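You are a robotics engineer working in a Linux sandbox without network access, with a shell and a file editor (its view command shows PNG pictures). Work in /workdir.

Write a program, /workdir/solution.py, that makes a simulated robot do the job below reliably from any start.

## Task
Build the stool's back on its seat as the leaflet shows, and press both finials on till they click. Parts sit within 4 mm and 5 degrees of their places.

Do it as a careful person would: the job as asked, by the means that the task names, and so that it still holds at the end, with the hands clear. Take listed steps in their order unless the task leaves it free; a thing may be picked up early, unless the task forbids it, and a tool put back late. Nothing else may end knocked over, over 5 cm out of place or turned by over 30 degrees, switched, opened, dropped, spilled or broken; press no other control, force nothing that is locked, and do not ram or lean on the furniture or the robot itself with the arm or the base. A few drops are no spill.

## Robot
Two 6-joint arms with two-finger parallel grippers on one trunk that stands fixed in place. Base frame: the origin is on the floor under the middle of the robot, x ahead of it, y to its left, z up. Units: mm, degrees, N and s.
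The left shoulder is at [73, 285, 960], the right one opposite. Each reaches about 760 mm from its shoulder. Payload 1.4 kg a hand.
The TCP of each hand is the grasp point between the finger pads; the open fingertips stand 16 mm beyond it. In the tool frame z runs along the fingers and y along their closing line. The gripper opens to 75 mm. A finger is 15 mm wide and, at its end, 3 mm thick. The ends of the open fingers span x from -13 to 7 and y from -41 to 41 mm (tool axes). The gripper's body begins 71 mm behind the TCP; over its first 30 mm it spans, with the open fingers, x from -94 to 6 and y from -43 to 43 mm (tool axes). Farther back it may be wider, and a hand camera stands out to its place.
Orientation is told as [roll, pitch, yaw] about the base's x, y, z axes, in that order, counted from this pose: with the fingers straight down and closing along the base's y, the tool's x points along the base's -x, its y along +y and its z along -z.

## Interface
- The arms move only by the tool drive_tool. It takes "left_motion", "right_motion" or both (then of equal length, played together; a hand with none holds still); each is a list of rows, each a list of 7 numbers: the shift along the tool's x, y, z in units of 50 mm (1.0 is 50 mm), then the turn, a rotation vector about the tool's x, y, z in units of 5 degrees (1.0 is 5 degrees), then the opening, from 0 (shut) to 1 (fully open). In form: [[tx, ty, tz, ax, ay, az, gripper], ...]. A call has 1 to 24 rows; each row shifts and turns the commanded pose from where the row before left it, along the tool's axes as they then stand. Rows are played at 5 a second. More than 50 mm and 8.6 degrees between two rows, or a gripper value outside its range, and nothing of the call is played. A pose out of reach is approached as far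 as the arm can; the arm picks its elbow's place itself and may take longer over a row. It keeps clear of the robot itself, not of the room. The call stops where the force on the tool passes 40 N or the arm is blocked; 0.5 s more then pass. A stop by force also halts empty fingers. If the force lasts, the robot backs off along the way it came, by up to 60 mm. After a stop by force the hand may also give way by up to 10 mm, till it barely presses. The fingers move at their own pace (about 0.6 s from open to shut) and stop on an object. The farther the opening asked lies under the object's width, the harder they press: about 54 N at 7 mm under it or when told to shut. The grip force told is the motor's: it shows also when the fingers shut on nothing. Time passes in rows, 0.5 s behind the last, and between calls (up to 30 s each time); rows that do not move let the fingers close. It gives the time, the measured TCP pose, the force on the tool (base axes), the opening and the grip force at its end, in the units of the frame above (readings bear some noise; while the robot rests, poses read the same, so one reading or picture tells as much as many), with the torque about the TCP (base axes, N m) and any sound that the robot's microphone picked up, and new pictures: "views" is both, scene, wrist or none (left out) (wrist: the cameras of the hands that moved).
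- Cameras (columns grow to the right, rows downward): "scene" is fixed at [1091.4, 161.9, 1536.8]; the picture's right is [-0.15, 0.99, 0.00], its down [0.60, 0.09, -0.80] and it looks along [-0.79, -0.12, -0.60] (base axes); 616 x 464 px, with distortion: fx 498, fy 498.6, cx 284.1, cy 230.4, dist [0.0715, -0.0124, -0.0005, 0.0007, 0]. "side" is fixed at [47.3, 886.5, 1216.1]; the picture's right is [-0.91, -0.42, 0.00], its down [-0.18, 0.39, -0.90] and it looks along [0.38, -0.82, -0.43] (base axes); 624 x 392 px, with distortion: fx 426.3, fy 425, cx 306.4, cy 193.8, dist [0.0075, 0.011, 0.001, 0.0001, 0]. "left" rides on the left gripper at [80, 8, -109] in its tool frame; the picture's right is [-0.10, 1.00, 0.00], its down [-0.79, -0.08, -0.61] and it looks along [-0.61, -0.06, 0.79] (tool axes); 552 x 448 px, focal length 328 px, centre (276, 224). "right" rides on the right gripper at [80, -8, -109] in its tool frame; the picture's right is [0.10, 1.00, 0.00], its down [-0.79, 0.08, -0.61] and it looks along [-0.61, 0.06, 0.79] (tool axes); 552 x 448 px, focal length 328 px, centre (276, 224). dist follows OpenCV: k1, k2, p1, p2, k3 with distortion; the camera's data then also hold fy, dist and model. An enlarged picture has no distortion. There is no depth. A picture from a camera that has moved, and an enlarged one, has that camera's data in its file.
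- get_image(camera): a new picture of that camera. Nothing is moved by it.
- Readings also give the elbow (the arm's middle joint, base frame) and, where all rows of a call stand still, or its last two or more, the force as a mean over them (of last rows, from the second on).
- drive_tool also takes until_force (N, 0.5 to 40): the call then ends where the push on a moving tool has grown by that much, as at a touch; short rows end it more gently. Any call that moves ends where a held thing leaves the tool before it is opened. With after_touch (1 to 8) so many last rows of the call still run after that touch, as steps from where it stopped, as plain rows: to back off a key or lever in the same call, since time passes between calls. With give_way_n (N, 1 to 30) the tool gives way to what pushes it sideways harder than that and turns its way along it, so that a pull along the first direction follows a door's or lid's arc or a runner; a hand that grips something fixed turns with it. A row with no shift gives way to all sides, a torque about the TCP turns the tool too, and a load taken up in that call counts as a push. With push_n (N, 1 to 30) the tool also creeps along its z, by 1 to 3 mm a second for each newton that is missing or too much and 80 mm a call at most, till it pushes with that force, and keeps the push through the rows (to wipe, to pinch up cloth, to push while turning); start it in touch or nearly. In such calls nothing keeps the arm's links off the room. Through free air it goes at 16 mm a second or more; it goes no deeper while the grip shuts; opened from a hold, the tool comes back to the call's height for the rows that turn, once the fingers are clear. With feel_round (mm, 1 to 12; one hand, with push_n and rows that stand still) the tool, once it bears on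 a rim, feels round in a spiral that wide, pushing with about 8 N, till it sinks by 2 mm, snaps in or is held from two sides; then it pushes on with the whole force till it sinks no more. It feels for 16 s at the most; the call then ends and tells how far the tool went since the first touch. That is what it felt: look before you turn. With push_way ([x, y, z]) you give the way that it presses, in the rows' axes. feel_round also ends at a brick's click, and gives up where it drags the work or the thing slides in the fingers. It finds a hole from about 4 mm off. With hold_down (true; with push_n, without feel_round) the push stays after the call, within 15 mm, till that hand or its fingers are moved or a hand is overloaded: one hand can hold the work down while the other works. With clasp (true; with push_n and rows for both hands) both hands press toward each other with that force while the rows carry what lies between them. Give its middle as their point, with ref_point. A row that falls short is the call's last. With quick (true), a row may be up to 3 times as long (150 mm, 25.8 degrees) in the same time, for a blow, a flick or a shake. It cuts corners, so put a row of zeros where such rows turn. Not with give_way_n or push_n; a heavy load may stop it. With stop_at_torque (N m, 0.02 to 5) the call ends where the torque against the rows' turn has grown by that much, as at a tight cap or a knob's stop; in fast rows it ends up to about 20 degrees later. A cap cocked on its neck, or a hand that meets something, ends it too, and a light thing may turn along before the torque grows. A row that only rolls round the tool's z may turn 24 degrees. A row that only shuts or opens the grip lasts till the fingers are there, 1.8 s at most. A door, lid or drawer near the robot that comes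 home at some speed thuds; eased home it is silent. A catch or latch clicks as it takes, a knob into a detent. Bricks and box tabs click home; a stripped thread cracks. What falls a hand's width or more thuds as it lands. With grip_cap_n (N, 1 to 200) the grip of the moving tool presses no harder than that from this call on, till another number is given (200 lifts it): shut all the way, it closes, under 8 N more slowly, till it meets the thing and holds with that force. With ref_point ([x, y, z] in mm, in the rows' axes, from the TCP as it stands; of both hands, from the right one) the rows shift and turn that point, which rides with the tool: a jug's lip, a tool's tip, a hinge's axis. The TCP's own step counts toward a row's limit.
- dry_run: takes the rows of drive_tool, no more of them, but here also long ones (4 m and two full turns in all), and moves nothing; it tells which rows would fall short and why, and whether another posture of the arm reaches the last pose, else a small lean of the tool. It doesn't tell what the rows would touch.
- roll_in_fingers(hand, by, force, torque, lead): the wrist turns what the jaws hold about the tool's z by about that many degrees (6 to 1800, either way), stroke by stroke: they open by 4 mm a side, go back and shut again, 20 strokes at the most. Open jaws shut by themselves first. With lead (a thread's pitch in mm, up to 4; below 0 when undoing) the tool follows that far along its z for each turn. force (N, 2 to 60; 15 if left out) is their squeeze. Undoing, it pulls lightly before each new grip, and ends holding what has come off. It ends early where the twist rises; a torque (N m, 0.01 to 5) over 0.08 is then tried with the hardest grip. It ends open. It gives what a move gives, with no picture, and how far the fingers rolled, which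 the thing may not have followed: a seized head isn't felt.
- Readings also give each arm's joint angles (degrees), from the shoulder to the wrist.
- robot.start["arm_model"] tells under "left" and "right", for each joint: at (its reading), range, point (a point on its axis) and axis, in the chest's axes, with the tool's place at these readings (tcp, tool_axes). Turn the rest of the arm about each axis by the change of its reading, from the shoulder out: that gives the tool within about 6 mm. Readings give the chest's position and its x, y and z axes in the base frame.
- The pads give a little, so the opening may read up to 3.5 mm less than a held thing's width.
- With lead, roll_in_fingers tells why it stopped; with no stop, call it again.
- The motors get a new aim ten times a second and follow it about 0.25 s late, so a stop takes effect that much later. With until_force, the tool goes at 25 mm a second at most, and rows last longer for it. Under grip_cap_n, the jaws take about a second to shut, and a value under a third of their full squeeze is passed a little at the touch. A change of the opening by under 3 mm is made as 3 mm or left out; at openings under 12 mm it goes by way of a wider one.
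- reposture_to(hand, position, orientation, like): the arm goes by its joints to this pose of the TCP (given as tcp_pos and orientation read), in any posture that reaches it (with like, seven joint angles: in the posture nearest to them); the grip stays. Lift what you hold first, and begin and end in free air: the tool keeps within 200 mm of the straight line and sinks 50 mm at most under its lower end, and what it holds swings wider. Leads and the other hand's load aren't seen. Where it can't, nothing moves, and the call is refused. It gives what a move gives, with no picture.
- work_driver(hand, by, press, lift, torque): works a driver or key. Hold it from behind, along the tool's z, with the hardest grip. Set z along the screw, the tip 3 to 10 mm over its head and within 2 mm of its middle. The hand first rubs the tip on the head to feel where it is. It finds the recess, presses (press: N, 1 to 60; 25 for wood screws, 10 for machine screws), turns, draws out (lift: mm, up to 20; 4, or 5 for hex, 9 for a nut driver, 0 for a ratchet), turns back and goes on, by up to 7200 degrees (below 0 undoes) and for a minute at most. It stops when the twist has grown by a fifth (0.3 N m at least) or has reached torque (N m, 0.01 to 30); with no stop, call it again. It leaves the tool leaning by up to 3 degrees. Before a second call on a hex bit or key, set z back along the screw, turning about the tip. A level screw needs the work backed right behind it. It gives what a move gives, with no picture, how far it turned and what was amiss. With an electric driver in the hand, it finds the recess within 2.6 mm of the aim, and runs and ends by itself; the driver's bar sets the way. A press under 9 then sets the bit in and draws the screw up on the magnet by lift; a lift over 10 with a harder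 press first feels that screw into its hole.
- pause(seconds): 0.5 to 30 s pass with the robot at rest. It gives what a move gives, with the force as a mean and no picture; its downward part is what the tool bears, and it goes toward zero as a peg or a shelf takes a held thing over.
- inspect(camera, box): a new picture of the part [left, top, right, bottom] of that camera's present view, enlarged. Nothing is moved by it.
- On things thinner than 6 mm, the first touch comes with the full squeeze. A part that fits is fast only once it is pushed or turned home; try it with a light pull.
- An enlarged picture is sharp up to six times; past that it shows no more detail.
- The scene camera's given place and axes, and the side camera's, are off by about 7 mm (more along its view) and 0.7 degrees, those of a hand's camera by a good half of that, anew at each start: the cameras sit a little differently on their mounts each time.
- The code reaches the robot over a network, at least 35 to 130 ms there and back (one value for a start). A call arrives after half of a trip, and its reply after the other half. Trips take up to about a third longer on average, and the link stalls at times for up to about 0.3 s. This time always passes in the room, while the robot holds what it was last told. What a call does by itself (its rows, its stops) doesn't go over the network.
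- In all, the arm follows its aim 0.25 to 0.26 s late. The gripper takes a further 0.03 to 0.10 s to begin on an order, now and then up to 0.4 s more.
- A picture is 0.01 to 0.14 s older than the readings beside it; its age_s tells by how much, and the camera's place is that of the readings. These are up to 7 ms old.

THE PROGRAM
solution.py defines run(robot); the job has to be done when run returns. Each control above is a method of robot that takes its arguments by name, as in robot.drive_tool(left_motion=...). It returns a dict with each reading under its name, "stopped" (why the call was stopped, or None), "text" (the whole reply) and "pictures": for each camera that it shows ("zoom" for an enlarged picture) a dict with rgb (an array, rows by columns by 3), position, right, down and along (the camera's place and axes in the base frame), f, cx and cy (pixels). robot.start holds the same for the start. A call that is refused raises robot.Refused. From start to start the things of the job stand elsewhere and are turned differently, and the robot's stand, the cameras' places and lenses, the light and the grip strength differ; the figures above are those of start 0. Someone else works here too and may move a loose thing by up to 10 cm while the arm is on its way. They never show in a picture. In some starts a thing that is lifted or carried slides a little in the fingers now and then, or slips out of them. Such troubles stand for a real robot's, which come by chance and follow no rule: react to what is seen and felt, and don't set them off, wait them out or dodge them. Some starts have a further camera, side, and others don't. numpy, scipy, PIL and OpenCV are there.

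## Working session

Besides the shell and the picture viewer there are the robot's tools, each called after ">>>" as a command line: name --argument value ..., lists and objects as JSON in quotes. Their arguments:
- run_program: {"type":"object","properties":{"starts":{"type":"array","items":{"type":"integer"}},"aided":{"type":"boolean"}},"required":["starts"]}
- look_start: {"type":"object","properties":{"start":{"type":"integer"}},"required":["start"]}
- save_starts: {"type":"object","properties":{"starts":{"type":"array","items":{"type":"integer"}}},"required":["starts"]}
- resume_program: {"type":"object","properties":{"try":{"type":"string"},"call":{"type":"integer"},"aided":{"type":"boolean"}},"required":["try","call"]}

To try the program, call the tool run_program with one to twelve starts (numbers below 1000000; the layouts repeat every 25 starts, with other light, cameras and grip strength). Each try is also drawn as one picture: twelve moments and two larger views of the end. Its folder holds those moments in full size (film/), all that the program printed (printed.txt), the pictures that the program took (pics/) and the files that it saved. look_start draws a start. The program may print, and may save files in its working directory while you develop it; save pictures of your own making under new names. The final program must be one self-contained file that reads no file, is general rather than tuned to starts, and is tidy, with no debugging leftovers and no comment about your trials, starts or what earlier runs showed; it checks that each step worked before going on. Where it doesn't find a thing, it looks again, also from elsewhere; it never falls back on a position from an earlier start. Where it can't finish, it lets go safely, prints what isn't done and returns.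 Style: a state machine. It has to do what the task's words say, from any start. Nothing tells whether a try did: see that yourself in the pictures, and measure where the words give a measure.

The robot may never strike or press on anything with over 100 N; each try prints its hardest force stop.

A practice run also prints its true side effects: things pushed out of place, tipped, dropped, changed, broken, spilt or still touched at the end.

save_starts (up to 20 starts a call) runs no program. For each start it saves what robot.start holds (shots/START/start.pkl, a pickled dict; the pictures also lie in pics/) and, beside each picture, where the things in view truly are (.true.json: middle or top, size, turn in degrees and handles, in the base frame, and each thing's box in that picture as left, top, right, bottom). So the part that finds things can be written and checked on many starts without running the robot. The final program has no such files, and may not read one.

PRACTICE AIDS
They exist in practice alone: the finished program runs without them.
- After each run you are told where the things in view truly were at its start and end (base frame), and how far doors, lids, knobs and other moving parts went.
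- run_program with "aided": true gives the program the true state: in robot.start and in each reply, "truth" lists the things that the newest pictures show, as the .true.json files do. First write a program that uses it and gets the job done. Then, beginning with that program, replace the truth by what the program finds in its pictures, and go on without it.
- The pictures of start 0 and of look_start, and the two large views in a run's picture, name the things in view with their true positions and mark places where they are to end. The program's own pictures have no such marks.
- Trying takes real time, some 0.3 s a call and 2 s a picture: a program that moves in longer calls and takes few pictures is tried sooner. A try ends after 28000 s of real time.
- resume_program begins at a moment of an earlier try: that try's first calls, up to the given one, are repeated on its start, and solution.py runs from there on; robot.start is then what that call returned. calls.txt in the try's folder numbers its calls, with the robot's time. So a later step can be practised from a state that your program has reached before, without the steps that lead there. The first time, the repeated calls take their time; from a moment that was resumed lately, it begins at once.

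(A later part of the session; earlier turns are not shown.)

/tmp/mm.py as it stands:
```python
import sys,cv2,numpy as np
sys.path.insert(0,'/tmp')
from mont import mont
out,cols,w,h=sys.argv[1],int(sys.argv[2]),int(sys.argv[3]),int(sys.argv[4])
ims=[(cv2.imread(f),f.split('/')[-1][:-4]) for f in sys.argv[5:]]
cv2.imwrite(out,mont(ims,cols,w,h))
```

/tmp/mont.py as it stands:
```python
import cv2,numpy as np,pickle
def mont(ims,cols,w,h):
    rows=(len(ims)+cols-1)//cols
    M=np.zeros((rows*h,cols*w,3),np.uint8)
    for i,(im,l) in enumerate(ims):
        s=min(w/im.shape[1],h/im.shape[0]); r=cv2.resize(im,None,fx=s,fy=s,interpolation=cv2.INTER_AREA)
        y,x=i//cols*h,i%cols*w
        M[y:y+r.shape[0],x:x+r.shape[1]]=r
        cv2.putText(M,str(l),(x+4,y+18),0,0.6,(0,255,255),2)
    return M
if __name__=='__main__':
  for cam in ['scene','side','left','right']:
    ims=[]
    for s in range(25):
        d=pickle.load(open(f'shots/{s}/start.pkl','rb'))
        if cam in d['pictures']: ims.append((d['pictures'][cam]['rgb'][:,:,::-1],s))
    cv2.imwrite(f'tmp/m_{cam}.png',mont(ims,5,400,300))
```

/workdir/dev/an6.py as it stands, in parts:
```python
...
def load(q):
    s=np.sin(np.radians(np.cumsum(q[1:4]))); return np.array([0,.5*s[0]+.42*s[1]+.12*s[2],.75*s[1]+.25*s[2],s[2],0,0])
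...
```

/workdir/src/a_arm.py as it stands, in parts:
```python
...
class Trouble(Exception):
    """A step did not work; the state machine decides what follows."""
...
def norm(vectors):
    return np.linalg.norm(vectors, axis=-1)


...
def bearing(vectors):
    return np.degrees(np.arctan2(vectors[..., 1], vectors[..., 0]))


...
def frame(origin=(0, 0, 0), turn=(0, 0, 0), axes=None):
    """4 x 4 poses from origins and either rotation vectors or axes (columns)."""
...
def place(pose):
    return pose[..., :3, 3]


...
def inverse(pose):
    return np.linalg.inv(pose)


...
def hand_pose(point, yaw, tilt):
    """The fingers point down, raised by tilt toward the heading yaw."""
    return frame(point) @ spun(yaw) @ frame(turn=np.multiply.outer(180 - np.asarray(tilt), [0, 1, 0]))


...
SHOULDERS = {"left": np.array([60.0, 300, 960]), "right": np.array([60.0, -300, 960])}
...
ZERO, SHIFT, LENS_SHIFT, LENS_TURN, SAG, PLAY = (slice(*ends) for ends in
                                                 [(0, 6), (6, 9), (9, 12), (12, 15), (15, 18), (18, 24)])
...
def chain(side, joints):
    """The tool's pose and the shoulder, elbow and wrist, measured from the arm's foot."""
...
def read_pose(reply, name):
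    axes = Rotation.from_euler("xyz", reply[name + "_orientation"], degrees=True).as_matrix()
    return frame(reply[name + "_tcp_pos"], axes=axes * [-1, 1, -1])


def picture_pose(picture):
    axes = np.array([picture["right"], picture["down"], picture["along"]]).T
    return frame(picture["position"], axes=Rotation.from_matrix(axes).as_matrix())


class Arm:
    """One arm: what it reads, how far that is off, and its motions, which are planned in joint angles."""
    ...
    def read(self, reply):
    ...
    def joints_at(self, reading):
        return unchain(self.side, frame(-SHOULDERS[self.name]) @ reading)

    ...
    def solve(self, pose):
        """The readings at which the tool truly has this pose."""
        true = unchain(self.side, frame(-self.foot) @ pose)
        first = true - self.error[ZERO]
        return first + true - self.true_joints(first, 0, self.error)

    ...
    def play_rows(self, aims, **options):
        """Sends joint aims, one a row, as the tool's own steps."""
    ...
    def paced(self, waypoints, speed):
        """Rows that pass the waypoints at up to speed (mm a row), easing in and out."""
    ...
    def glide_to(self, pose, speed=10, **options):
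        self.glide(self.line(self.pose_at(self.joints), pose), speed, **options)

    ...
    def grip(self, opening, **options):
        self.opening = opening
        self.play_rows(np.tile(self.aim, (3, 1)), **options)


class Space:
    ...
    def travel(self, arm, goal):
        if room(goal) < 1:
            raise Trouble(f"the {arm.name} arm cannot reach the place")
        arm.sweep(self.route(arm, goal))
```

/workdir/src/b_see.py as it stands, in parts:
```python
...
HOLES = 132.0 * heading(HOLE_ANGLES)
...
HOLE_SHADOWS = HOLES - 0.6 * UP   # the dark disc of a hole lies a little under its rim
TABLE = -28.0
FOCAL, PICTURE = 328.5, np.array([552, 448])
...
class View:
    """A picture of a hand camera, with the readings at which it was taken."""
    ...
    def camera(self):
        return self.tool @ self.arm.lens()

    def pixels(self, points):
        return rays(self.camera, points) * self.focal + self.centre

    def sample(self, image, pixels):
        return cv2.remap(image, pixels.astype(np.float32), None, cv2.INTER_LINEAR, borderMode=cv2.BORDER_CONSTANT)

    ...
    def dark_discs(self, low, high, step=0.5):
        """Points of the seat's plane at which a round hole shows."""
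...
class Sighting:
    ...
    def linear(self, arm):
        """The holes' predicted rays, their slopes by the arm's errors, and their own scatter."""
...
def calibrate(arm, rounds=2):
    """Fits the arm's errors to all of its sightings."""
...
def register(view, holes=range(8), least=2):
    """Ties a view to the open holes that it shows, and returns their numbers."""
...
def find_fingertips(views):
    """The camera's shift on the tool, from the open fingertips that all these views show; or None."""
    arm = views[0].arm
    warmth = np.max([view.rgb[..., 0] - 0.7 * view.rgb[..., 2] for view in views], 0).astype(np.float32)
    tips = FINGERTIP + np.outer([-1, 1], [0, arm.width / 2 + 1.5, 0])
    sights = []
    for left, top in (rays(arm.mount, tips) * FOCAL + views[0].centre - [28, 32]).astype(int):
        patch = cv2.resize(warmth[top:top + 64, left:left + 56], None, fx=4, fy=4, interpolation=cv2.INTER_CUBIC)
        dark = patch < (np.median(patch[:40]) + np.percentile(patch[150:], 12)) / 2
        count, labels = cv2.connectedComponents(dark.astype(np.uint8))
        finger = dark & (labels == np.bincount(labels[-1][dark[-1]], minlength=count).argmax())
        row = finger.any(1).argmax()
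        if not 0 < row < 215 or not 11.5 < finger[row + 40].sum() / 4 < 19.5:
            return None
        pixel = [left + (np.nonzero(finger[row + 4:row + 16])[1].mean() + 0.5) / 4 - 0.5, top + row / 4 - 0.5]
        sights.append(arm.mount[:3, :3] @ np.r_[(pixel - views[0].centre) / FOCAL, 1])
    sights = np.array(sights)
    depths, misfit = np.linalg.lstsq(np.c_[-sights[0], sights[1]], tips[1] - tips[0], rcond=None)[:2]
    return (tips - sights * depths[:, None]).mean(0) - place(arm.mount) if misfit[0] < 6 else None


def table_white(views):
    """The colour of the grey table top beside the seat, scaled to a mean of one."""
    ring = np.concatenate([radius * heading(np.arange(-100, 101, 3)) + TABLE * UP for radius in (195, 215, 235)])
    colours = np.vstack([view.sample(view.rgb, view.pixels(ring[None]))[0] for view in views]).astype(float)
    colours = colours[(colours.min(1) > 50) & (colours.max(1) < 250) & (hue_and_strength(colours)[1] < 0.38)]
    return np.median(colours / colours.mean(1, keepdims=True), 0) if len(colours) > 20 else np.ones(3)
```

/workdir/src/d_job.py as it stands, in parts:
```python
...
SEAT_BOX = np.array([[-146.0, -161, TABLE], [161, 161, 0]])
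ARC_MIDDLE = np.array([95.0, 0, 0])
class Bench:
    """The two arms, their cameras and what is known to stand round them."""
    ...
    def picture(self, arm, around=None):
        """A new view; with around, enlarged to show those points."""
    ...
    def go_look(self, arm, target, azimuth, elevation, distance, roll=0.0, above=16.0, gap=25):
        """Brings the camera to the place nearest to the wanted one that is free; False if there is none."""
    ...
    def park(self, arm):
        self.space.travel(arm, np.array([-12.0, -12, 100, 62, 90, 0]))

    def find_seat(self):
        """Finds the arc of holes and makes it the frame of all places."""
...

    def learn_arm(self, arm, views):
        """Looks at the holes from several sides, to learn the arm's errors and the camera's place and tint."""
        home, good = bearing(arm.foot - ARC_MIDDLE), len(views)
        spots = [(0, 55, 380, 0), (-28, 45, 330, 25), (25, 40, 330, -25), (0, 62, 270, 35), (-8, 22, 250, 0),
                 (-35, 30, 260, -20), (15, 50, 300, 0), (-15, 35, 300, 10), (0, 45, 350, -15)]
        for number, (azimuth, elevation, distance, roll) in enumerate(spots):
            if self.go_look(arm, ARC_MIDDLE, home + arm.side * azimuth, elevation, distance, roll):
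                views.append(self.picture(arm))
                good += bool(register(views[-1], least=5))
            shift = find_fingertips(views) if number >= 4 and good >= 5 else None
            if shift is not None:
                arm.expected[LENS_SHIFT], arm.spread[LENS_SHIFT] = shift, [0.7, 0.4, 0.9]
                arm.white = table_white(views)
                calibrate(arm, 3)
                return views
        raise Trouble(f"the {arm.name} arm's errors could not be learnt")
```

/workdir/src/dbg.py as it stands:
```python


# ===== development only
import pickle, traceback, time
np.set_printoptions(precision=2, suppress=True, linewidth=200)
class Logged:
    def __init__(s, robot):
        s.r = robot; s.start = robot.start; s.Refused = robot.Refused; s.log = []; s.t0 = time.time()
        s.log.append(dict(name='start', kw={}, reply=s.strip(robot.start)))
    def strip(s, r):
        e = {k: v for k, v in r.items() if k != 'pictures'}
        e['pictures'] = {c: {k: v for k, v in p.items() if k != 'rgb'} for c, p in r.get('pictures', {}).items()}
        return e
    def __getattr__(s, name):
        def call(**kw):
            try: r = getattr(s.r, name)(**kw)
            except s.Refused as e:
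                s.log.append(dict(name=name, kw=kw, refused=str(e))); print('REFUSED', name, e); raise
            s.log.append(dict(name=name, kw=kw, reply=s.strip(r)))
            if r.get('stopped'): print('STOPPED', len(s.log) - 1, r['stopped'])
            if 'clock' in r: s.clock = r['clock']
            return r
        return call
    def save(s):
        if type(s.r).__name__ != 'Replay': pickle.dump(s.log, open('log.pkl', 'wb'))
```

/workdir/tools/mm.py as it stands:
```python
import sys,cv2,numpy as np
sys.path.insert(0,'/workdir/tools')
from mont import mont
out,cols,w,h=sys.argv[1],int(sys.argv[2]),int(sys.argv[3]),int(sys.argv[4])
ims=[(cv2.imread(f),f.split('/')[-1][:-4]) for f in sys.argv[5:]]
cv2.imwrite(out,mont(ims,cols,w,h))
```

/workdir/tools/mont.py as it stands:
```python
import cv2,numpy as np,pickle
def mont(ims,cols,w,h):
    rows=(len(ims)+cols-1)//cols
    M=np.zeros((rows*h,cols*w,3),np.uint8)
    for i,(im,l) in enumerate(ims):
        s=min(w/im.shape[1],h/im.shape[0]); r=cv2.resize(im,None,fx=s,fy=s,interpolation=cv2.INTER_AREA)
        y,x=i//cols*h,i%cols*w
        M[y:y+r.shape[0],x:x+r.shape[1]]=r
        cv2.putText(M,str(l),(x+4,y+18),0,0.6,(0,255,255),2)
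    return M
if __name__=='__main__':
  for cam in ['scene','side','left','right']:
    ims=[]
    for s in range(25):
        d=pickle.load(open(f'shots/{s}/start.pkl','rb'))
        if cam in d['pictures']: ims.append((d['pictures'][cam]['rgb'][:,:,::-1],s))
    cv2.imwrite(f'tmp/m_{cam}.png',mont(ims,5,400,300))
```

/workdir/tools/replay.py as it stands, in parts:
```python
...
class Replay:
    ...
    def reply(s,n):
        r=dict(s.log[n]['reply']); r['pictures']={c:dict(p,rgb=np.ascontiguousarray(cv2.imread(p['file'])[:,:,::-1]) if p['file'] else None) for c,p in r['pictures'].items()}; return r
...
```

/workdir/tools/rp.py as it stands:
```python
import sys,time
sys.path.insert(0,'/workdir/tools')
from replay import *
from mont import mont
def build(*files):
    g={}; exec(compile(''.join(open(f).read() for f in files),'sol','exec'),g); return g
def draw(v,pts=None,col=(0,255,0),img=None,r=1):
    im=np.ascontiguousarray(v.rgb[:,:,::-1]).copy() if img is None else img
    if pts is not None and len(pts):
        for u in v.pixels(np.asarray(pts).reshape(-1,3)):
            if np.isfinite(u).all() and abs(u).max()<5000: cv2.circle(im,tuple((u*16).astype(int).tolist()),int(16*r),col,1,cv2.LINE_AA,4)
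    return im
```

View /workdir/tmp/a.png

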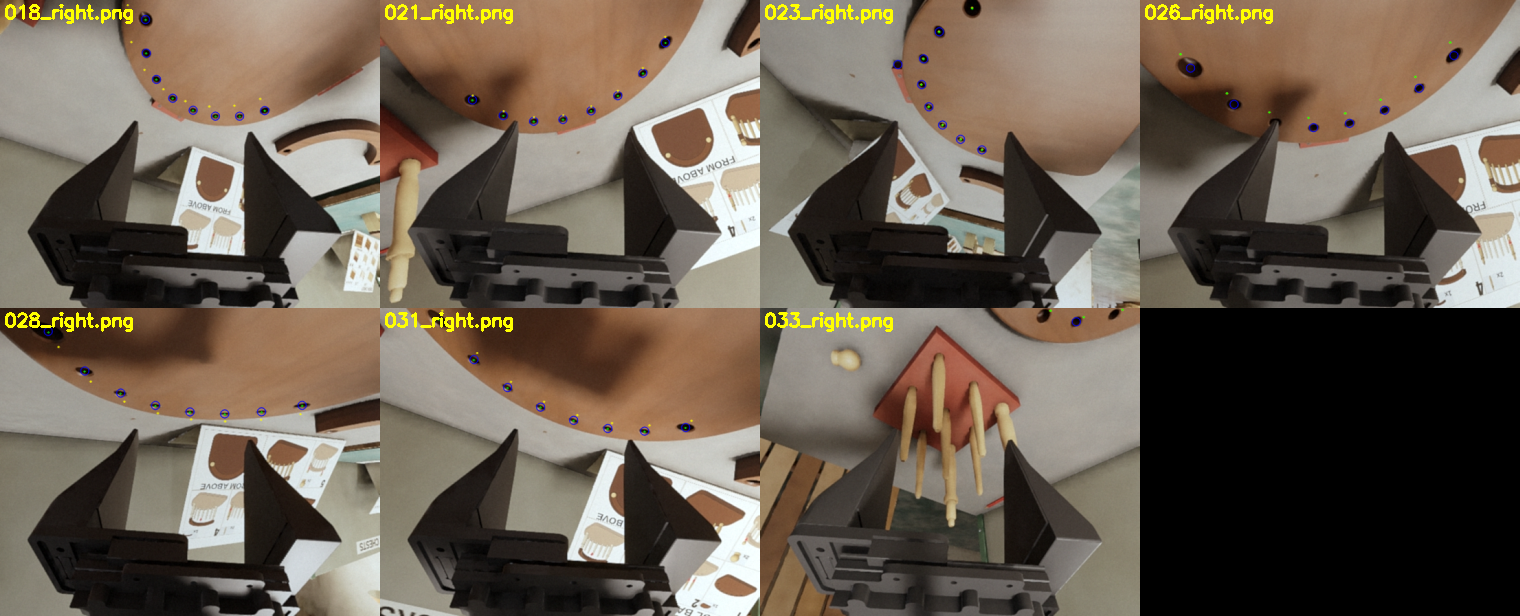

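```bash
cd /workdir; cat > dev/t3.py <<'E'
import sys,json; sys.path.insert(0,'tools')
from rp import *
g=build('src/a_arm.py','src/b_see.py','src/d_job.py','src/dbg.py','dev/x1.py'); globals().update(g)
r=Replay('runs/011_start13'); b=Bench(r); v=b.find_seat(); L,R=b.left,b.right
b.space.boxes['seat']=SEAT_BOX
b.space.boxes['unseen']=np.array([[-600,-1200,TABLE],[900,-215,175]])
b.learn_arm(L,[v]); b.park(L); b.learn_arm(R,[])
for f in sorted(glob.glob('runs/010_start13/pics/*_right.png'))[1:8]:
    p=json.load(open(f[:-3]+'json')); p['rgb']=cv2.imread(f)[:,:,::-1].copy(); v=View(b.right,p)
    d=v.dark_discs(HOLES.min(0)-90,HOLES.max(0)+90); e=v.pixels(d)[None]-v.pixels(HOLE_SHADOWS)[:,None]; k=norm(e).argmin(1)
    print(f[-13:],v.joints,e[range(8),k].round(1).tolist())
prev=None
for e in r.log[1:]:
    if e['name']=='drive_tool': prev=e['reply']
    if e['name']=='get_image':
        a=L if e['kw']['camera']=='left' else R; p=e['reply']['pictures'][a.name]
        print(a.name,p['age_s'],a.joints_at(picture_pose(p)@inverse(a.mount))-a.joints_at(read_pose(prev,a.name)))
E
python dev/t3.py
```

```text
018_right.png [38.08 45.92 41.42 71.37 88.3   5.83] [[0.4, -3.9], [0.8, -3.4], [0.8, -3.2], [0.6, -3.0], [0.7, -2.8], [0.2, -2.7], [0.4, -2.7], [0.5, -2.5]]
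021_right.png [41.84 39.56 68.33 44.17 93.42 58.13] [[0.7, 0.2], [0.4, 0.2], [0.4, 0.2], [0.3, 0.4], [0.5, 0.5], [0.5, 0.6], [0.5, 0.6], [0.8, 0.9]]
023_right.png [ 36.91  33.41  78.03  38.3   85.14 -38.6 ] [[-46.6, 31.4], [1.0, -2.7], [0.8, -2.3], [0.7, -2.0], [0.3, -1.7], [0.1, -1.5], [-0.2, -1.3], [-0.1, -1.0]]
026_right.png [35.49 68.43 25.36 60.66 83.66 39.9 ] [[11.1, 16.6], [7.8, 13.4], [-53.5, -13.8], [5.5, 12.1], [4.7, 12.7], [4.5, 13.3], [4.4, 14.7], [4.3, 16.9]]
028_right.png [43.15 38.24 97.53 -3.11 97.55 16.47] [[-14.2, -29.5], [-7.5, -20.7], [-4.3, -16.7], [47.7, -5.7], [-0.7, -14.3], [0.4, -14.2], [1.7, -14.8], [3.7, -16.2]]
031_right.png [ 54.49  62.58  41.81  50.53 122.94  34.35] [[48.3, 56.1], [-1.6, -1.9], [-1.1, -1.3], [-0.6, -0.9], [-0.1, -0.9], [0.1, -0.8], [0.7, -0.9], [1.3, -0.5]]
033_right.png [ 31.29  24.95  70.5   78.06 105.58  87.48] [[40.2, 10.4], [-8.0, 1.3], [-64.5, 11.9], [-130.8, 43.7], [-209.0, 101.6], [-302.1, 194.5], [-412.3, 336.6], [-536.2, 545.9]]
left 0.046 [ 0.07  0.1  -0.16  0.11  0.06 -0.02]
left 0.049 [ 0.07  0.05 -0.1   0.    0.03 -0.1 ]
left 0.032 [ 0.02 -0.01 -0.04  0.02  0.09  0.11]
left 0.021 [ 0.03 -0.09  0.11 -0.11 -0.13 -0.09]
left 0.027 [ 0.06 -0.28  0.55 -0.27  0.04 -0.04]
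left 0.023 [ 0.06 -0.01 -0.05 -0.09  0.04  0.01]
right 0.049 [-0.01 -0.38  0.86 -0.33  0.03  0.04]
right 0.032 [ 0.03  0.06 -0.04 -0.1   0.02  0.07]
right 0.034 [-0.09 -0.21  0.53 -0.34 -0.06 -0.16]
right 0.02 [-0.01  0.13 -0.21 -0.02 -0.04  0.01]
right 0.036 [ 0.01  0.04  0.2  -0.45 -0.02 -0.13]
right 0.025 [-0.04 -0.    0.18 -0.3   0.03 -0.06]
right 0.047 [ 0.05  0.01  0.19 -0.23 -0.03 -0.12]
right 0.04 [-0.12 -0.19  0.34 -0.18 -0.1  -0.3 ]
right 0.039 [-0.06  0.21 -0.2  -0.12  0.09 -0.09]
```

```bash
cd /workdir; rm -f tmp/a.png; cat > dev/t3.py <<'E'
import sys,json; sys.path.insert(0,'tools')
from rp import *
g=build('src/a_arm.py','src/b_see.py','src/d_job.py','src/dbg.py','dev/x1.py'); globals().update(g)
ims=[]
for D in ['runs/010_start1','runs/010_start13','runs/010_start0','runs/010_start7']:
  for h in ['left','right']:
    V=[cv2.imread(f)[:,:,::-1].astype(np.float32) for f in sorted(glob.glob(f'{D}/pics/*_{h}.png'))[1:7]]
    w=np.max([v[...,0]-0.7*v[...,2] for v in V],0)
    ims.append((cv2.cvtColor((w[150:250,150:400]*2).clip(0,255).astype(np.uint8),cv2.COLOR_GRAY2BGR),D[-7:]+h))
cv2.imwrite('tmp/a.png',mont(ims,2,625,250))
E
python dev/t3.py
```

```text
(no output)
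```

View /workdir/tmp/a.png

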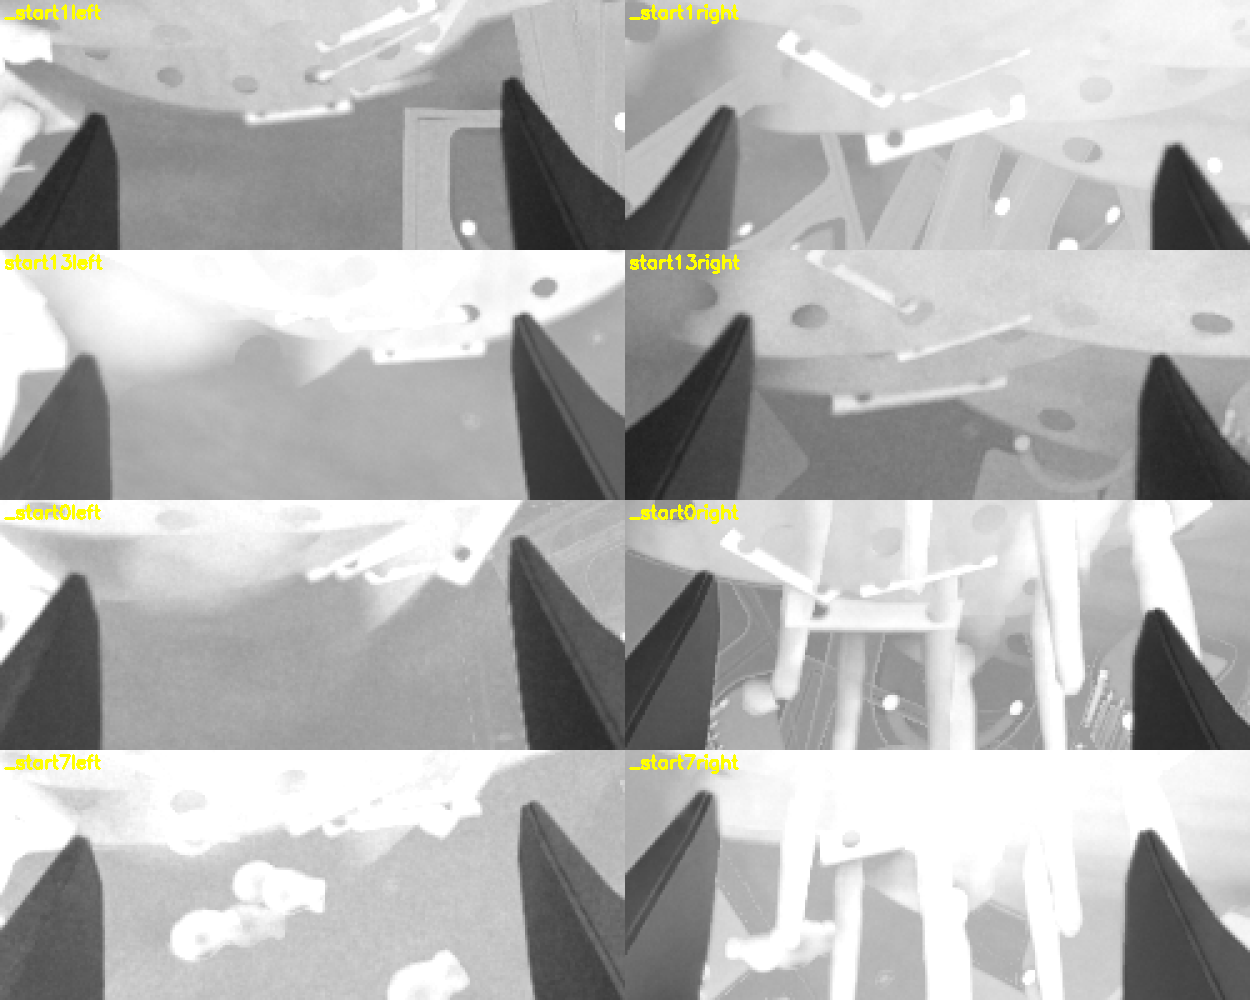

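```bash
cd /workdir; python - <<'E'
s=open('src/b_see.py').read()
s=s.replace('''    """The camera's shift on the tool, from the open fingertips that all these views show; or None."""''','''    """The camera's shift on the tool, from views of the open fingertips in front of the seat; or None."""''')
s=s.replace('''    warmth = np.max([view.rgb[..., 0] - 0.7 * view.rgb[..., 2] for view in views], 0).astype(np.float32)''','''    warmth = np.max([view.rgb / arm.white @ [1, 0, -1] for view in views], 0).astype(np.float32)
    warmth = cv2.GaussianBlur(warmth, (0, 0), 0.6)''')
s=s.replace("11.5 < finger[row + 40].sum() / 4 < 19.5","11 < finger[row + 40].sum() / 4 < 21")
open('src/b_see.py','w').write(s)
s=open('src/d_job.py').read()
a=s.index("    def learn_arm")
s=s[:a]+'''    def learn_arm(self, arm, views):
        """Looks at the holes from several sides, to learn the arm's errors and the camera's place and tint."""
        home = bearing(arm.foot - ARC_MIDDLE)
        for azimuth, elevation, distance, roll in [
                (0, 55, 380, 0), (-28, 45, 330, 25), (25, 40, 330, -25), (0, 55, 290, 35), (-8, 22, 260, 0),
                (-35, 30, 270, -20), (15, 50, 300, 0), (-15, 35, 300, 10), (0, 45, 350, -15)]:
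            if len(views) < 5 and self.go_look(arm, ARC_MIDDLE, home + arm.side * azimuth, elevation, distance, roll):
                view = self.picture(arm)
                views += [view] if register(view, least=5) else []
        if len(views) < 4:
            raise Trouble(f"the {arm.name} arm's errors could not be learnt")
        arm.white, close_views = table_white(views), []
        for azimuth in (0, 20, -20, 35):
            if self.go_look(arm, np.zeros(3), home + azimuth, 48, 250, above=6):
                close_views.append(self.picture(arm))
                shift = find_fingertips(close_views)
                if shift is not None:
                    arm.expected[LENS_SHIFT], arm.spread[LENS_SHIFT] = shift, [0.7, 0.4, 0.9]
                    calibrate(arm, 3)
                    register(close_views[-1])
                    return views + close_views
        raise Trouble(f"the {arm.name} fingertips were not found")
'''
open('src/d_job.py','w').write(s)
E
cat > dev/x2.py <<'E'
def show(a):
    print(a.name,len(a.sightings),'zero',a.error[ZERO],'foot',a.foot,'lens',a.error[9:15],'sag',a.error[SAG],'play',a.error[PLAY],'white',a.white)
    print('   ',*['%d:%.1f'%(len(s.holes),np.sqrt(((s.seen.ravel()-s.linear(a)[0])**2).mean())*FOCAL) for s in a.sightings])
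def resid(v):
    d=v.dark_discs(HOLES.min(0)-40,HOLES.max(0)+40); e=v.pixels(d)[None]-v.pixels(HOLE_SHADOWS)[:,None]; k=norm(e).argmin(1); return np.median(e[range(8),k],0)
def run(robot):
    robot=Logged(robot)
    try:
        b=Bench(robot); L,R=b.left,b.right
        v=b.find_seat(); print('seat',SHOULDERS['left']-L.foot)
        b.space.boxes['seat']=SEAT_BOX
        b.space.boxes['unseen']=np.array([[-600,-1200,TABLE],[900,-215,175]])
        b.learn_arm(L,[v]); show(L); b.park(L)
        b.learn_arm(R,[]); show(R)
        for q in [[36.91,33.41,78.03,38.3,85.14,-38.6],[35.49,68.43,25.36,60.66,83.66,39.9],[43.15,38.24,97.53,-3.11,97.55,16.47]]*2:
            b.space.travel(R,np.array(q)); print('at',R.joints,R.joints-q)
            for k in range(3):
                v=b.picture(R); print('   ',robot.clock,v.joints-q,resid(v)); 
                if k<2: R.read(robot.pause(seconds=0.5+k*1.5))
        q=np.array([36.91,33.41,78.03,38.3,85.14,-18.6]); b.space.travel(R,q); print('lag',R.aim-R.joints,R.force)
        T=frame(SHOULDERS['right'])@chain(1,R.aim)[0]; o=Rotation.from_matrix(T[:3,:3]*[-1,1,-1]).as_euler('xyz',degrees=True)
        r=robot.reposture_to(hand='right',position=place(T).tolist(),orientation=o.tolist()); R.read(r); print('repost',R.aim-R.joints,R.force,r['text'][:200])
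        for k in range(3):
            for s in (1,-1):
                R.play_rows(np.vstack([np.linspace(R.aim,q+s*5,6),np.tile(q+s*5,(2,1))])); print('lag',s,R.aim-R.joints)
        b.go_look(R,np.zeros(3),215,48,250,above=6); R.grip(0)
        P=hand_pose([-20,-30,50],40,30); b.space.travel(R,R.solve(P))
        try: R.glide_to(frame([0,0,-110])@P,until_force=8)
        except Trouble as e: print(e)
        print(place(R.pose),R.force,R.reply['text'][:300]); q0=R.joints
        R.play_rows(np.tile(R.aim,(3,1))); print(R.joints-q0,R.force)
        R.glide_to(P); print(place(R.pose))
        for k in range(2):
            for s in (1,-1):
                R.play_rows(np.vstack([R.paced(np.array([R.aim,q-s*5]),30),np.linspace(q-s*5,q+s*5,6),np.tile(q+s*5,(2,1))])); print('lag',s,R.aim-R.joints)
        print('clock',robot.clock)
    except Exception: traceback.print_exc(file=__import__('sys').stdout)
    finally: robot.save()
E
cat src/a_arm.py src/b_see.py src/d_job.py src/dbg.py dev/x2.py > solution.py
```

```text
(no output)
```

>>> run_program --starts '[13]' --aided true

```text
start 13: the program ran to its end; ended at 130 s after 79 calls; force stops 0; side effects: none; picture: runs/012_start13/film.png
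truly, at the start (base frame, mm): back post middle [575.0, -290.0, 842.0], turned -90.0 degrees; spindle middle [505.0, -150.0, 827.0], turned -90.0 degrees; spindle middle [435.0, -220.0, 827.0], turned -90.0 degrees; spindle middle [505.0, -220.0, 827.0], turned -90.0 degrees; spindle middle [505.0, -290.0, 827.0], turned -90.0 degrees; spindle middle [575.0, -220.0, 827.0], turned -90.0 degrees; spindle middle [435.0, -150.0, 827.0], turned -90.0 degrees; back post middle [575.0, -150.0, 842.0], turned -90.0 degrees; back rail middle [449.0, 456.0, 756.0], turned 118.0 degrees; ball finial middle [336.0, -244.0, 754.0], turned -146.0 degrees; ball finial middle [290.0, -130.0, 754.0], turned -95.0 degrees; stool seat middle [457.0, 100.0, 754.0], turned -90.0 degrees
truly, at the end (base frame, mm): back post middle [575.0, -290.0, 842.0], turned -90.0 degrees; spindle middle [505.0, -150.0, 827.0], turned -90.0 degrees; spindle middle [435.0, -220.0, 827.0], turned -90.0 degrees; spindle middle [505.0, -220.0, 827.0], turned -90.0 degrees; spindle middle [505.0, -290.0, 827.0], turned -90.0 degrees; spindle middle [575.0, -220.0, 827.0], turned -90.0 degrees; spindle middle [435.0, -150.0, 827.0], turned -90.0 degrees; back post middle [575.0, -150.0, 842.0], turned -90.0 degrees; back rail middle [449.0, 456.0, 756.0], turned 118.0 degrees; ball finial middle [336.0, -244.0, 754.0], turned -146.0 degrees; ball finial middle [290.0, -130.0, 754.0], turned -95.0 degrees; stool seat middle [457.0, 100.0, 754.0], turned -90.0 degrees
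]
    58.8 [-0.32  0.82 -0.34  0.22 -0.56  0.49] [-0.89 -7.23]
    60.0 [-0.28  0.75  0.22  0.07 -0.49  0.3 ] [0.86 2.11]
    62.9 [-0.26  0.71  0.26  0.06 -0.48  0.29] [0.71 1.95]
at [ 37.02  33.05  78.6   38.12  85.46 -38.09] [ 0.11 -0.36  0.57 -0.18  0.32  0.51]
    67.3 [ 0.04 -0.49  0.97 -0.4   0.24  0.29] [ 1.55 -2.04]
    68.6 [ 0.02 -0.49  0.94 -0.39  0.22  0.21] [ 1.37 -1.79]
    71.3 [-0.   -0.47  0.88 -0.39  0.22  0.21] [ 1.52 -1.91]
at [35.71 69.11 23.94 61.86 84.45 39.06] [ 0.22  0.68 -1.42  1.2   0.79 -0.84]
    75.5 [ 0.2   0.17 -0.4   0.56  0.71 -0.89] [ 5.52 10.75]
    76.8 [ 0.19  0.17 -0.81  0.56  0.71 -0.87] [1.3  2.73]
    79.6 [ 0.17  0.27 -0.99  0.63  0.7  -0.86] [1.86 3.75]
at [42.93 39.17 97.03 -2.38 97.01 17.08] [-0.22  0.93 -0.5   0.73 -0.54  0.61]
    82.2 [-0.21  0.93 -0.4   0.39 -0.44  0.49] [ 19.34 -29.73]
    83.4 [-0.21  0.83  0.17  0.22 -0.4   0.36] [0.66 1.66]
    86.1 [-0.18  0.8   0.19  0.22 -0.39  0.36] [0.11 1.71]
lag [-0.31  0.75 -0.09 -1.21 -0.69 -0.61] [-4.1 -2.1 -0.7]
repost [-0.3   0.77 -0.13 -1.1  -0.66 -0.62] [-3.1 -1.2 -0.4] clock: 90.3
left_tcp_pos: [342.2, 360.4, 1055.3]
left_orientation: [-0.1, -30.1, 12.3]
left_force: [1.6, 0.3, 0.8]
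left_torque: [0.03, -0.04, 0.05]
left_width: 75.0
left_finger_force: 0.0
left_joint a
lag 1 [0.3  0.93 0.91 0.41 0.75 0.81]
lag -1 [ 0.13 -1.16 -0.58 -0.82 -0.4  -0.69]
lag 1 [0.12 1.19 0.02 0.76 0.59 0.56]
lag -1 [-0.06 -1.16 -0.63 -0.73 -0.6  -0.45]
lag 1 [0.17 1.12 0.02 0.9  0.76 0.7 ]
lag -1 [-0.14 -1.08 -0.96 -0.62 -0.71 -0.68]
STOPPED 73 stopped in row 9 (right hand): the force on the tool changed by as much as was asked; the commanded pose now lies on the row's line, as far along as the tool got
the right arm was stopped: stopped in row 9 (right hand): the force on the tool changed by as much as was asked; the commanded pose now lies on the row's line, as far along as the tool got
[-23.86 -27.82  21.41] [-0.2 -0.2  0.9] clock: 113.5
left_tcp_pos: [342.1, 360.4, 1055.4]
left_orientation: [0.0, -30.1, 12.3]
left_force: [-0.4, -0.3, 0.5]
left_torque: [0.0, 0.02, -0.04]
left_width: 75.0
left_finger_force: 0.1
left_joint angles: [-12.1, -12.4, 0.0, 100.6, 61.7, 90.1, 0.2]
left_elbow: [24.1, 292.1, 1218.2]
right_tcp_pos:
[ 0.01  0.   -0.03  0.03  0.    0.01] [-0.5  -0.28  0.62]
[-23.22 -29.07  44.58]
lag 1 [0.2  1.12 0.16 0.47 0.61 0.46]
lag -1 [-0.14 -1.1  -0.89 -0.75 -1.04 -0.7 ]
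lag 1 [0.08 0.85 0.42 0.5  0.48 0.35]
lag -1 [-0.29 -1.42 -0.66 -0.82 -1.28 -0.81]
clock 129.7
```

```bash
cd /workdir; head -22 runs/012_start13/printed.txt
```

```text
seat [463.14 107.31 768.98]
left 6 zero [-0.76  0.03 -0.88  0.05 -1.15  0.91] foot [-399.49  201.    189.4 ] lens [ 0.09  1.32 -0.56 -0.64 -0.15 -0.02] sag [ 0.05 -0.2  -0.01] play [-0.13 -0.03  0.   -0.11 -0.09 -0.07] white [1.08 0.99 0.92]
    8:0.4 8:0.5 8:0.6 8:0.5 6:0.9 5:1.0
right 6 zero [-0.76  0.48  0.36  2.23  0.11 -2.68] foot [-388.74 -396.44  195.85] lens [ 3.95 -1.88 -6.19  0.41  0.08  0.19] sag [-0.04 -0.34  0.17] play [-0.15 -0.07  0.02  0.03 -0.13 -0.09] white [1.03 1.01 0.96]
    8:1.5 8:0.8 7:1.5 8:0.7 8:1.2 5:1.7
at [ 37.03  34.39  78.13  38.37  85.69 -38.28] [0.12 0.98 0.1  0.07 0.55 0.32]
    44.0 [ 0.04  0.82  0.52 -0.13  0.37  0.13] [ 1.63 -1.33]
    45.2 [ 0.02  0.8   0.55 -0.14  0.3   0.11] [ 1.45 -1.32]
    47.9 [ 0.    0.79  0.59 -0.14  0.3   0.1 ] [ 1.65 -1.37]
at [35.62 68.47 25.98 61.04 84.02 39.38] [ 0.13  0.04  0.62  0.38  0.36 -0.52]
    52.2 [ 0.12 -0.39  0.85 -0.08  0.33 -0.44] [2.92 6.05]
    53.4 [ 0.13 -0.5   0.29 -0.19  0.35 -0.32] [1.63 2.39]
    56.2 [ 0.1  -0.43  0.16 -0.13  0.35 -0.32] [1.85 3.06]
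at [42.81 39.01 96.9  -2.42 96.97 17.04] [-0.34  0.77 -0.63  0.69 -0.58  0.57]
    58.8 [-0.32  0.82 -0.34  0.22 -0.56  0.49] [-0.89 -7.23]
    60.0 [-0.28  0.75  0.22  0.07 -0.49  0.3 ] [0.86 2.11]
    62.9 [-0.26  0.71  0.26  0.06 -0.48  0.29] [0.71 1.95]
at [ 37.02  33.05  78.6   38.12  85.46 -38.09] [ 0.11 -0.36  0.57 -0.18  0.32  0.51]
    67.3 [ 0.04 -0.49  0.97 -0.4   0.24  0.29] [ 1.55 -2.04]
    68.6 [ 0.02 -0.49  0.94 -0.39  0.22  0.21] [ 1.37 -1.79]
    71.3 [-0.   -0.47  0.88 -0.39  0.22  0.21] [ 1.52 -1.91]
at [35.71 69.11 23.94 61.86 84.45 39.06] [ 0.22  0.68 -1.42  1.2   0.79 -0.84]
```

```bash
cd /workdir; rm -f tmp/a.png; python tools/mm.py tmp/a.png 4 440 357 $(ls runs/010_start7/pics/*right.png | tail -1) runs/010_start7/pics/*zoom.png $(ls runs/010_start0/pics/*right.png | tail -1)
```

```text
(no output)
```

View /workdir/tmp/a.png

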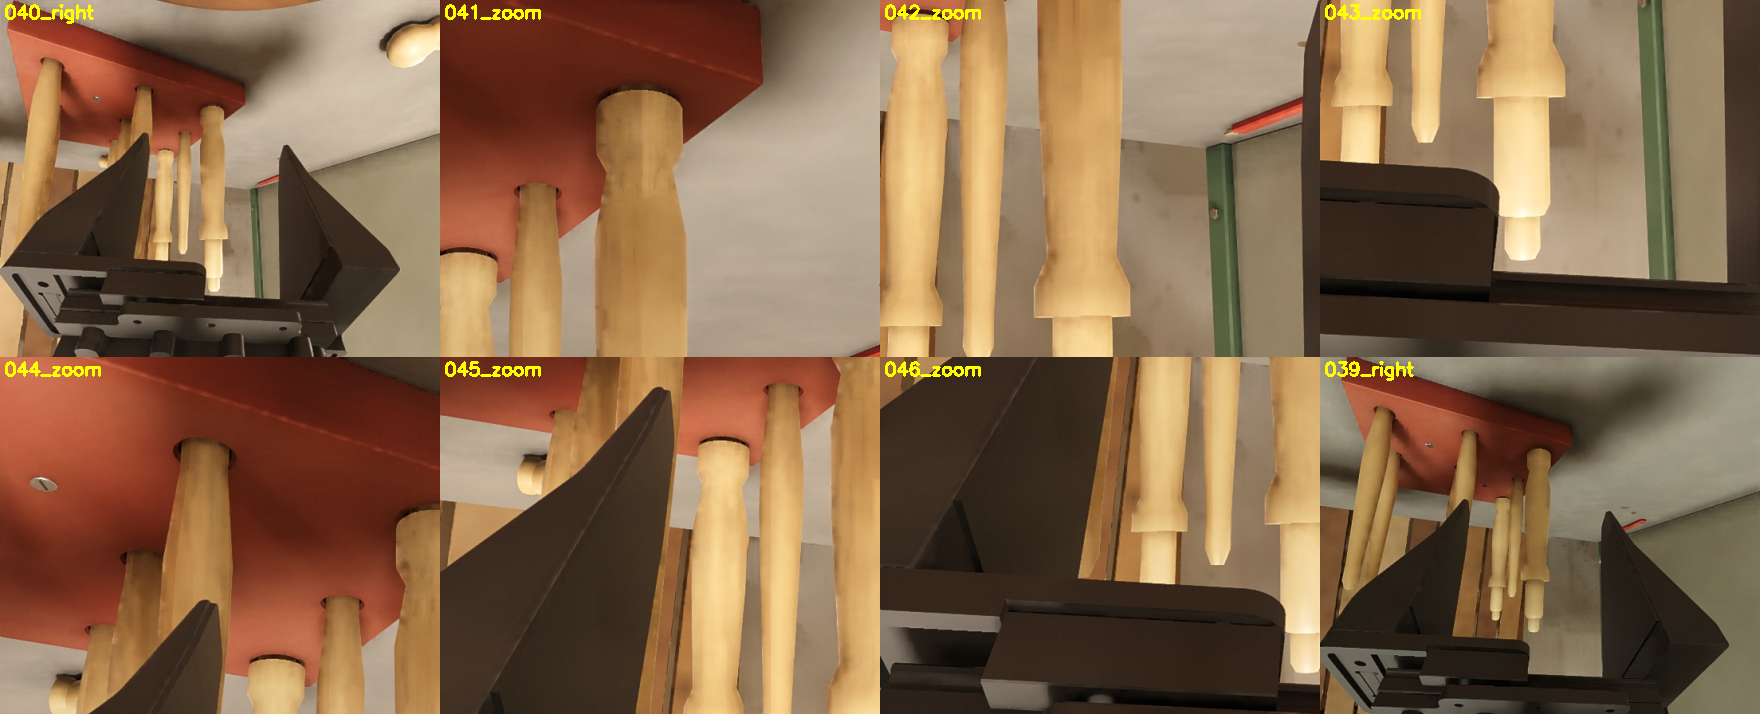

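```bash
cd /workdir; rm -f tmp/a.png; cat >> tools/rp.py <<'E'
def side_on(v,P,z0,z1,half=22,k=6,axis=(0,0,1)):
    P=np.array(P,float); a=np.array(axis,float); e=np.cross(a,v.camera[:3,3]-P); e/=np.linalg.norm(e)
    z,s=np.meshgrid(np.arange(z1,z0,-1/k),np.arange(-half,half,1/k),indexing='ij')
    im=np.ascontiguousarray(v.sample(v.rgb,v.pixels(P+z[...,None]*a+s[...,None]*e))[:,:,::-1])
    for zz in range(int(np.ceil(z0/10)*10),int(z1),10):
        y=int((z1-zz)*k); im[y,::4]=(0,255,0); cv2.putText(im,str(zz),(0,y-2),0,.4,(0,255,255),1)
    for ss in range(-20,21,5): im[::4,min(int((ss+half)*k),im.shape[1]-1)]=(255,0,0) if ss else (0,0,255)
    return im
E
cat > dev/t3.py <<'E'
import sys,json; sys.path.insert(0,'tools')
from rp import *
g=build('src/a_arm.py','src/b_see.py','src/d_job.py','src/dbg.py','dev/x2.py'); globals().update(g)
class R_: start=pickle.load(open('shots/7/start.pkl','rb'))
R=Arm(R_,'right'); R.expected[SHIFT]=R.error[SHIFT]=SHOULDERS['right']-[400.5,100,768]; R.expected[LENS_SHIFT]=[-2.77,2.64,-2.27]; R.spread[LENS_SHIFT]=.7
def V(f):
    p=json.load(open(f[:-3]+'json')); p['rgb']=cv2.imread(f)[:,:,::-1].copy(); return View(R,p)
vs=[V(f) for f in sorted(glob.glob('runs/010_start7/pics/*_right.png'))[1:]]
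for v in vs: register(v)
show(R)
zs=[V(f) for f in sorted(glob.glob('runs/010_start7/pics/*_zoom.png'))]
ims=[side_on(v,[124.5,-250,0],-20,180,k=5) for v in zs[:3]]+[side_on(v,[124.5,-320,0],-20,180,k=5) for v in zs[:3]]+[side_on(vs[-3],[-15.5,-250,0],-20,180,k=5),side_on(vs[-4],[-15.5,-250,0],-20,180,k=5)]
print(place(zs[0].camera))
cv2.imwrite('tmp/a.png',np.hstack(ims))
E
python dev/t3.py
```

```text
right 7 zero [-0.84 -0.03 -0.33 -2.04 -0.59  1.05] foot [-358.37 -400.73  192.53] lens [-2.6   2.51 -2.55  0.   -0.4   0.09] sag [ 0.46 -0.34  0.51] play [-0.1  -0.05  0.   -0.05 -0.1  -0.1 ] white [1. 1. 1.]
    7:0.7 8:1.6 7:1.3 8:0.9 8:2.1 3:1.4 5:1.3Traceback (most recent call last):
  File "/workdir/dev/t3.py", line 12, in <module>
    ims=[side_on(v,[124.5,-250,0],-20,180,k=5) for v in zs[:3]]+[side_on(v,[124.5,-320,0],-20,180,k=5) for v in zs[:3]]+[side_on(vs[-3],[-15.5,-250,0],-20,180,k=5),side_on(vs[-4],[-15.5,-250,0],-20,180,k=5)]
         ~~~~~~~^^^^^^^^^^^^^^^^^^^^^^^^^^^^^^
  File "/workdir/tools/rp.py", line 18, in side_on
    y=int((z1-zz)*k); im[y,::4]=(0,255,0); cv2.putText(im,str(zz),(0,y-2),0,.4,(0,255,255),1)
                      ~~^^^^^^^
IndexError: index 1000 is out of bounds for axis 0 with size 1000
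```

View /workdir/tmp/a.png

```text
The path /workdir/tmp/a.png does not exist. Please provide a valid path.
```

```bash
cd /workdir; sed -i 's/y=int((z1-zz)\*k); im/y=min(int((z1-zz)*k),len(im)-1); im/' tools/rp.py; python dev/t3.py
```

```text
right 7 zero [-0.84 -0.03 -0.33 -2.04 -0.59  1.05] foot [-358.37 -400.73  192.53] lens [-2.6   2.51 -2.55  0.   -0.4   0.09] sag [ 0.46 -0.34  0.51] play [-0.1  -0.05  0.   -0.05 -0.1  -0.1 ] white [1. 1. 1.]
    7:0.7 8:1.6 7:1.3 8:0.9 8:2.1 3:1.4 5:1.3
[  0.44 -41.09 131.71]
```

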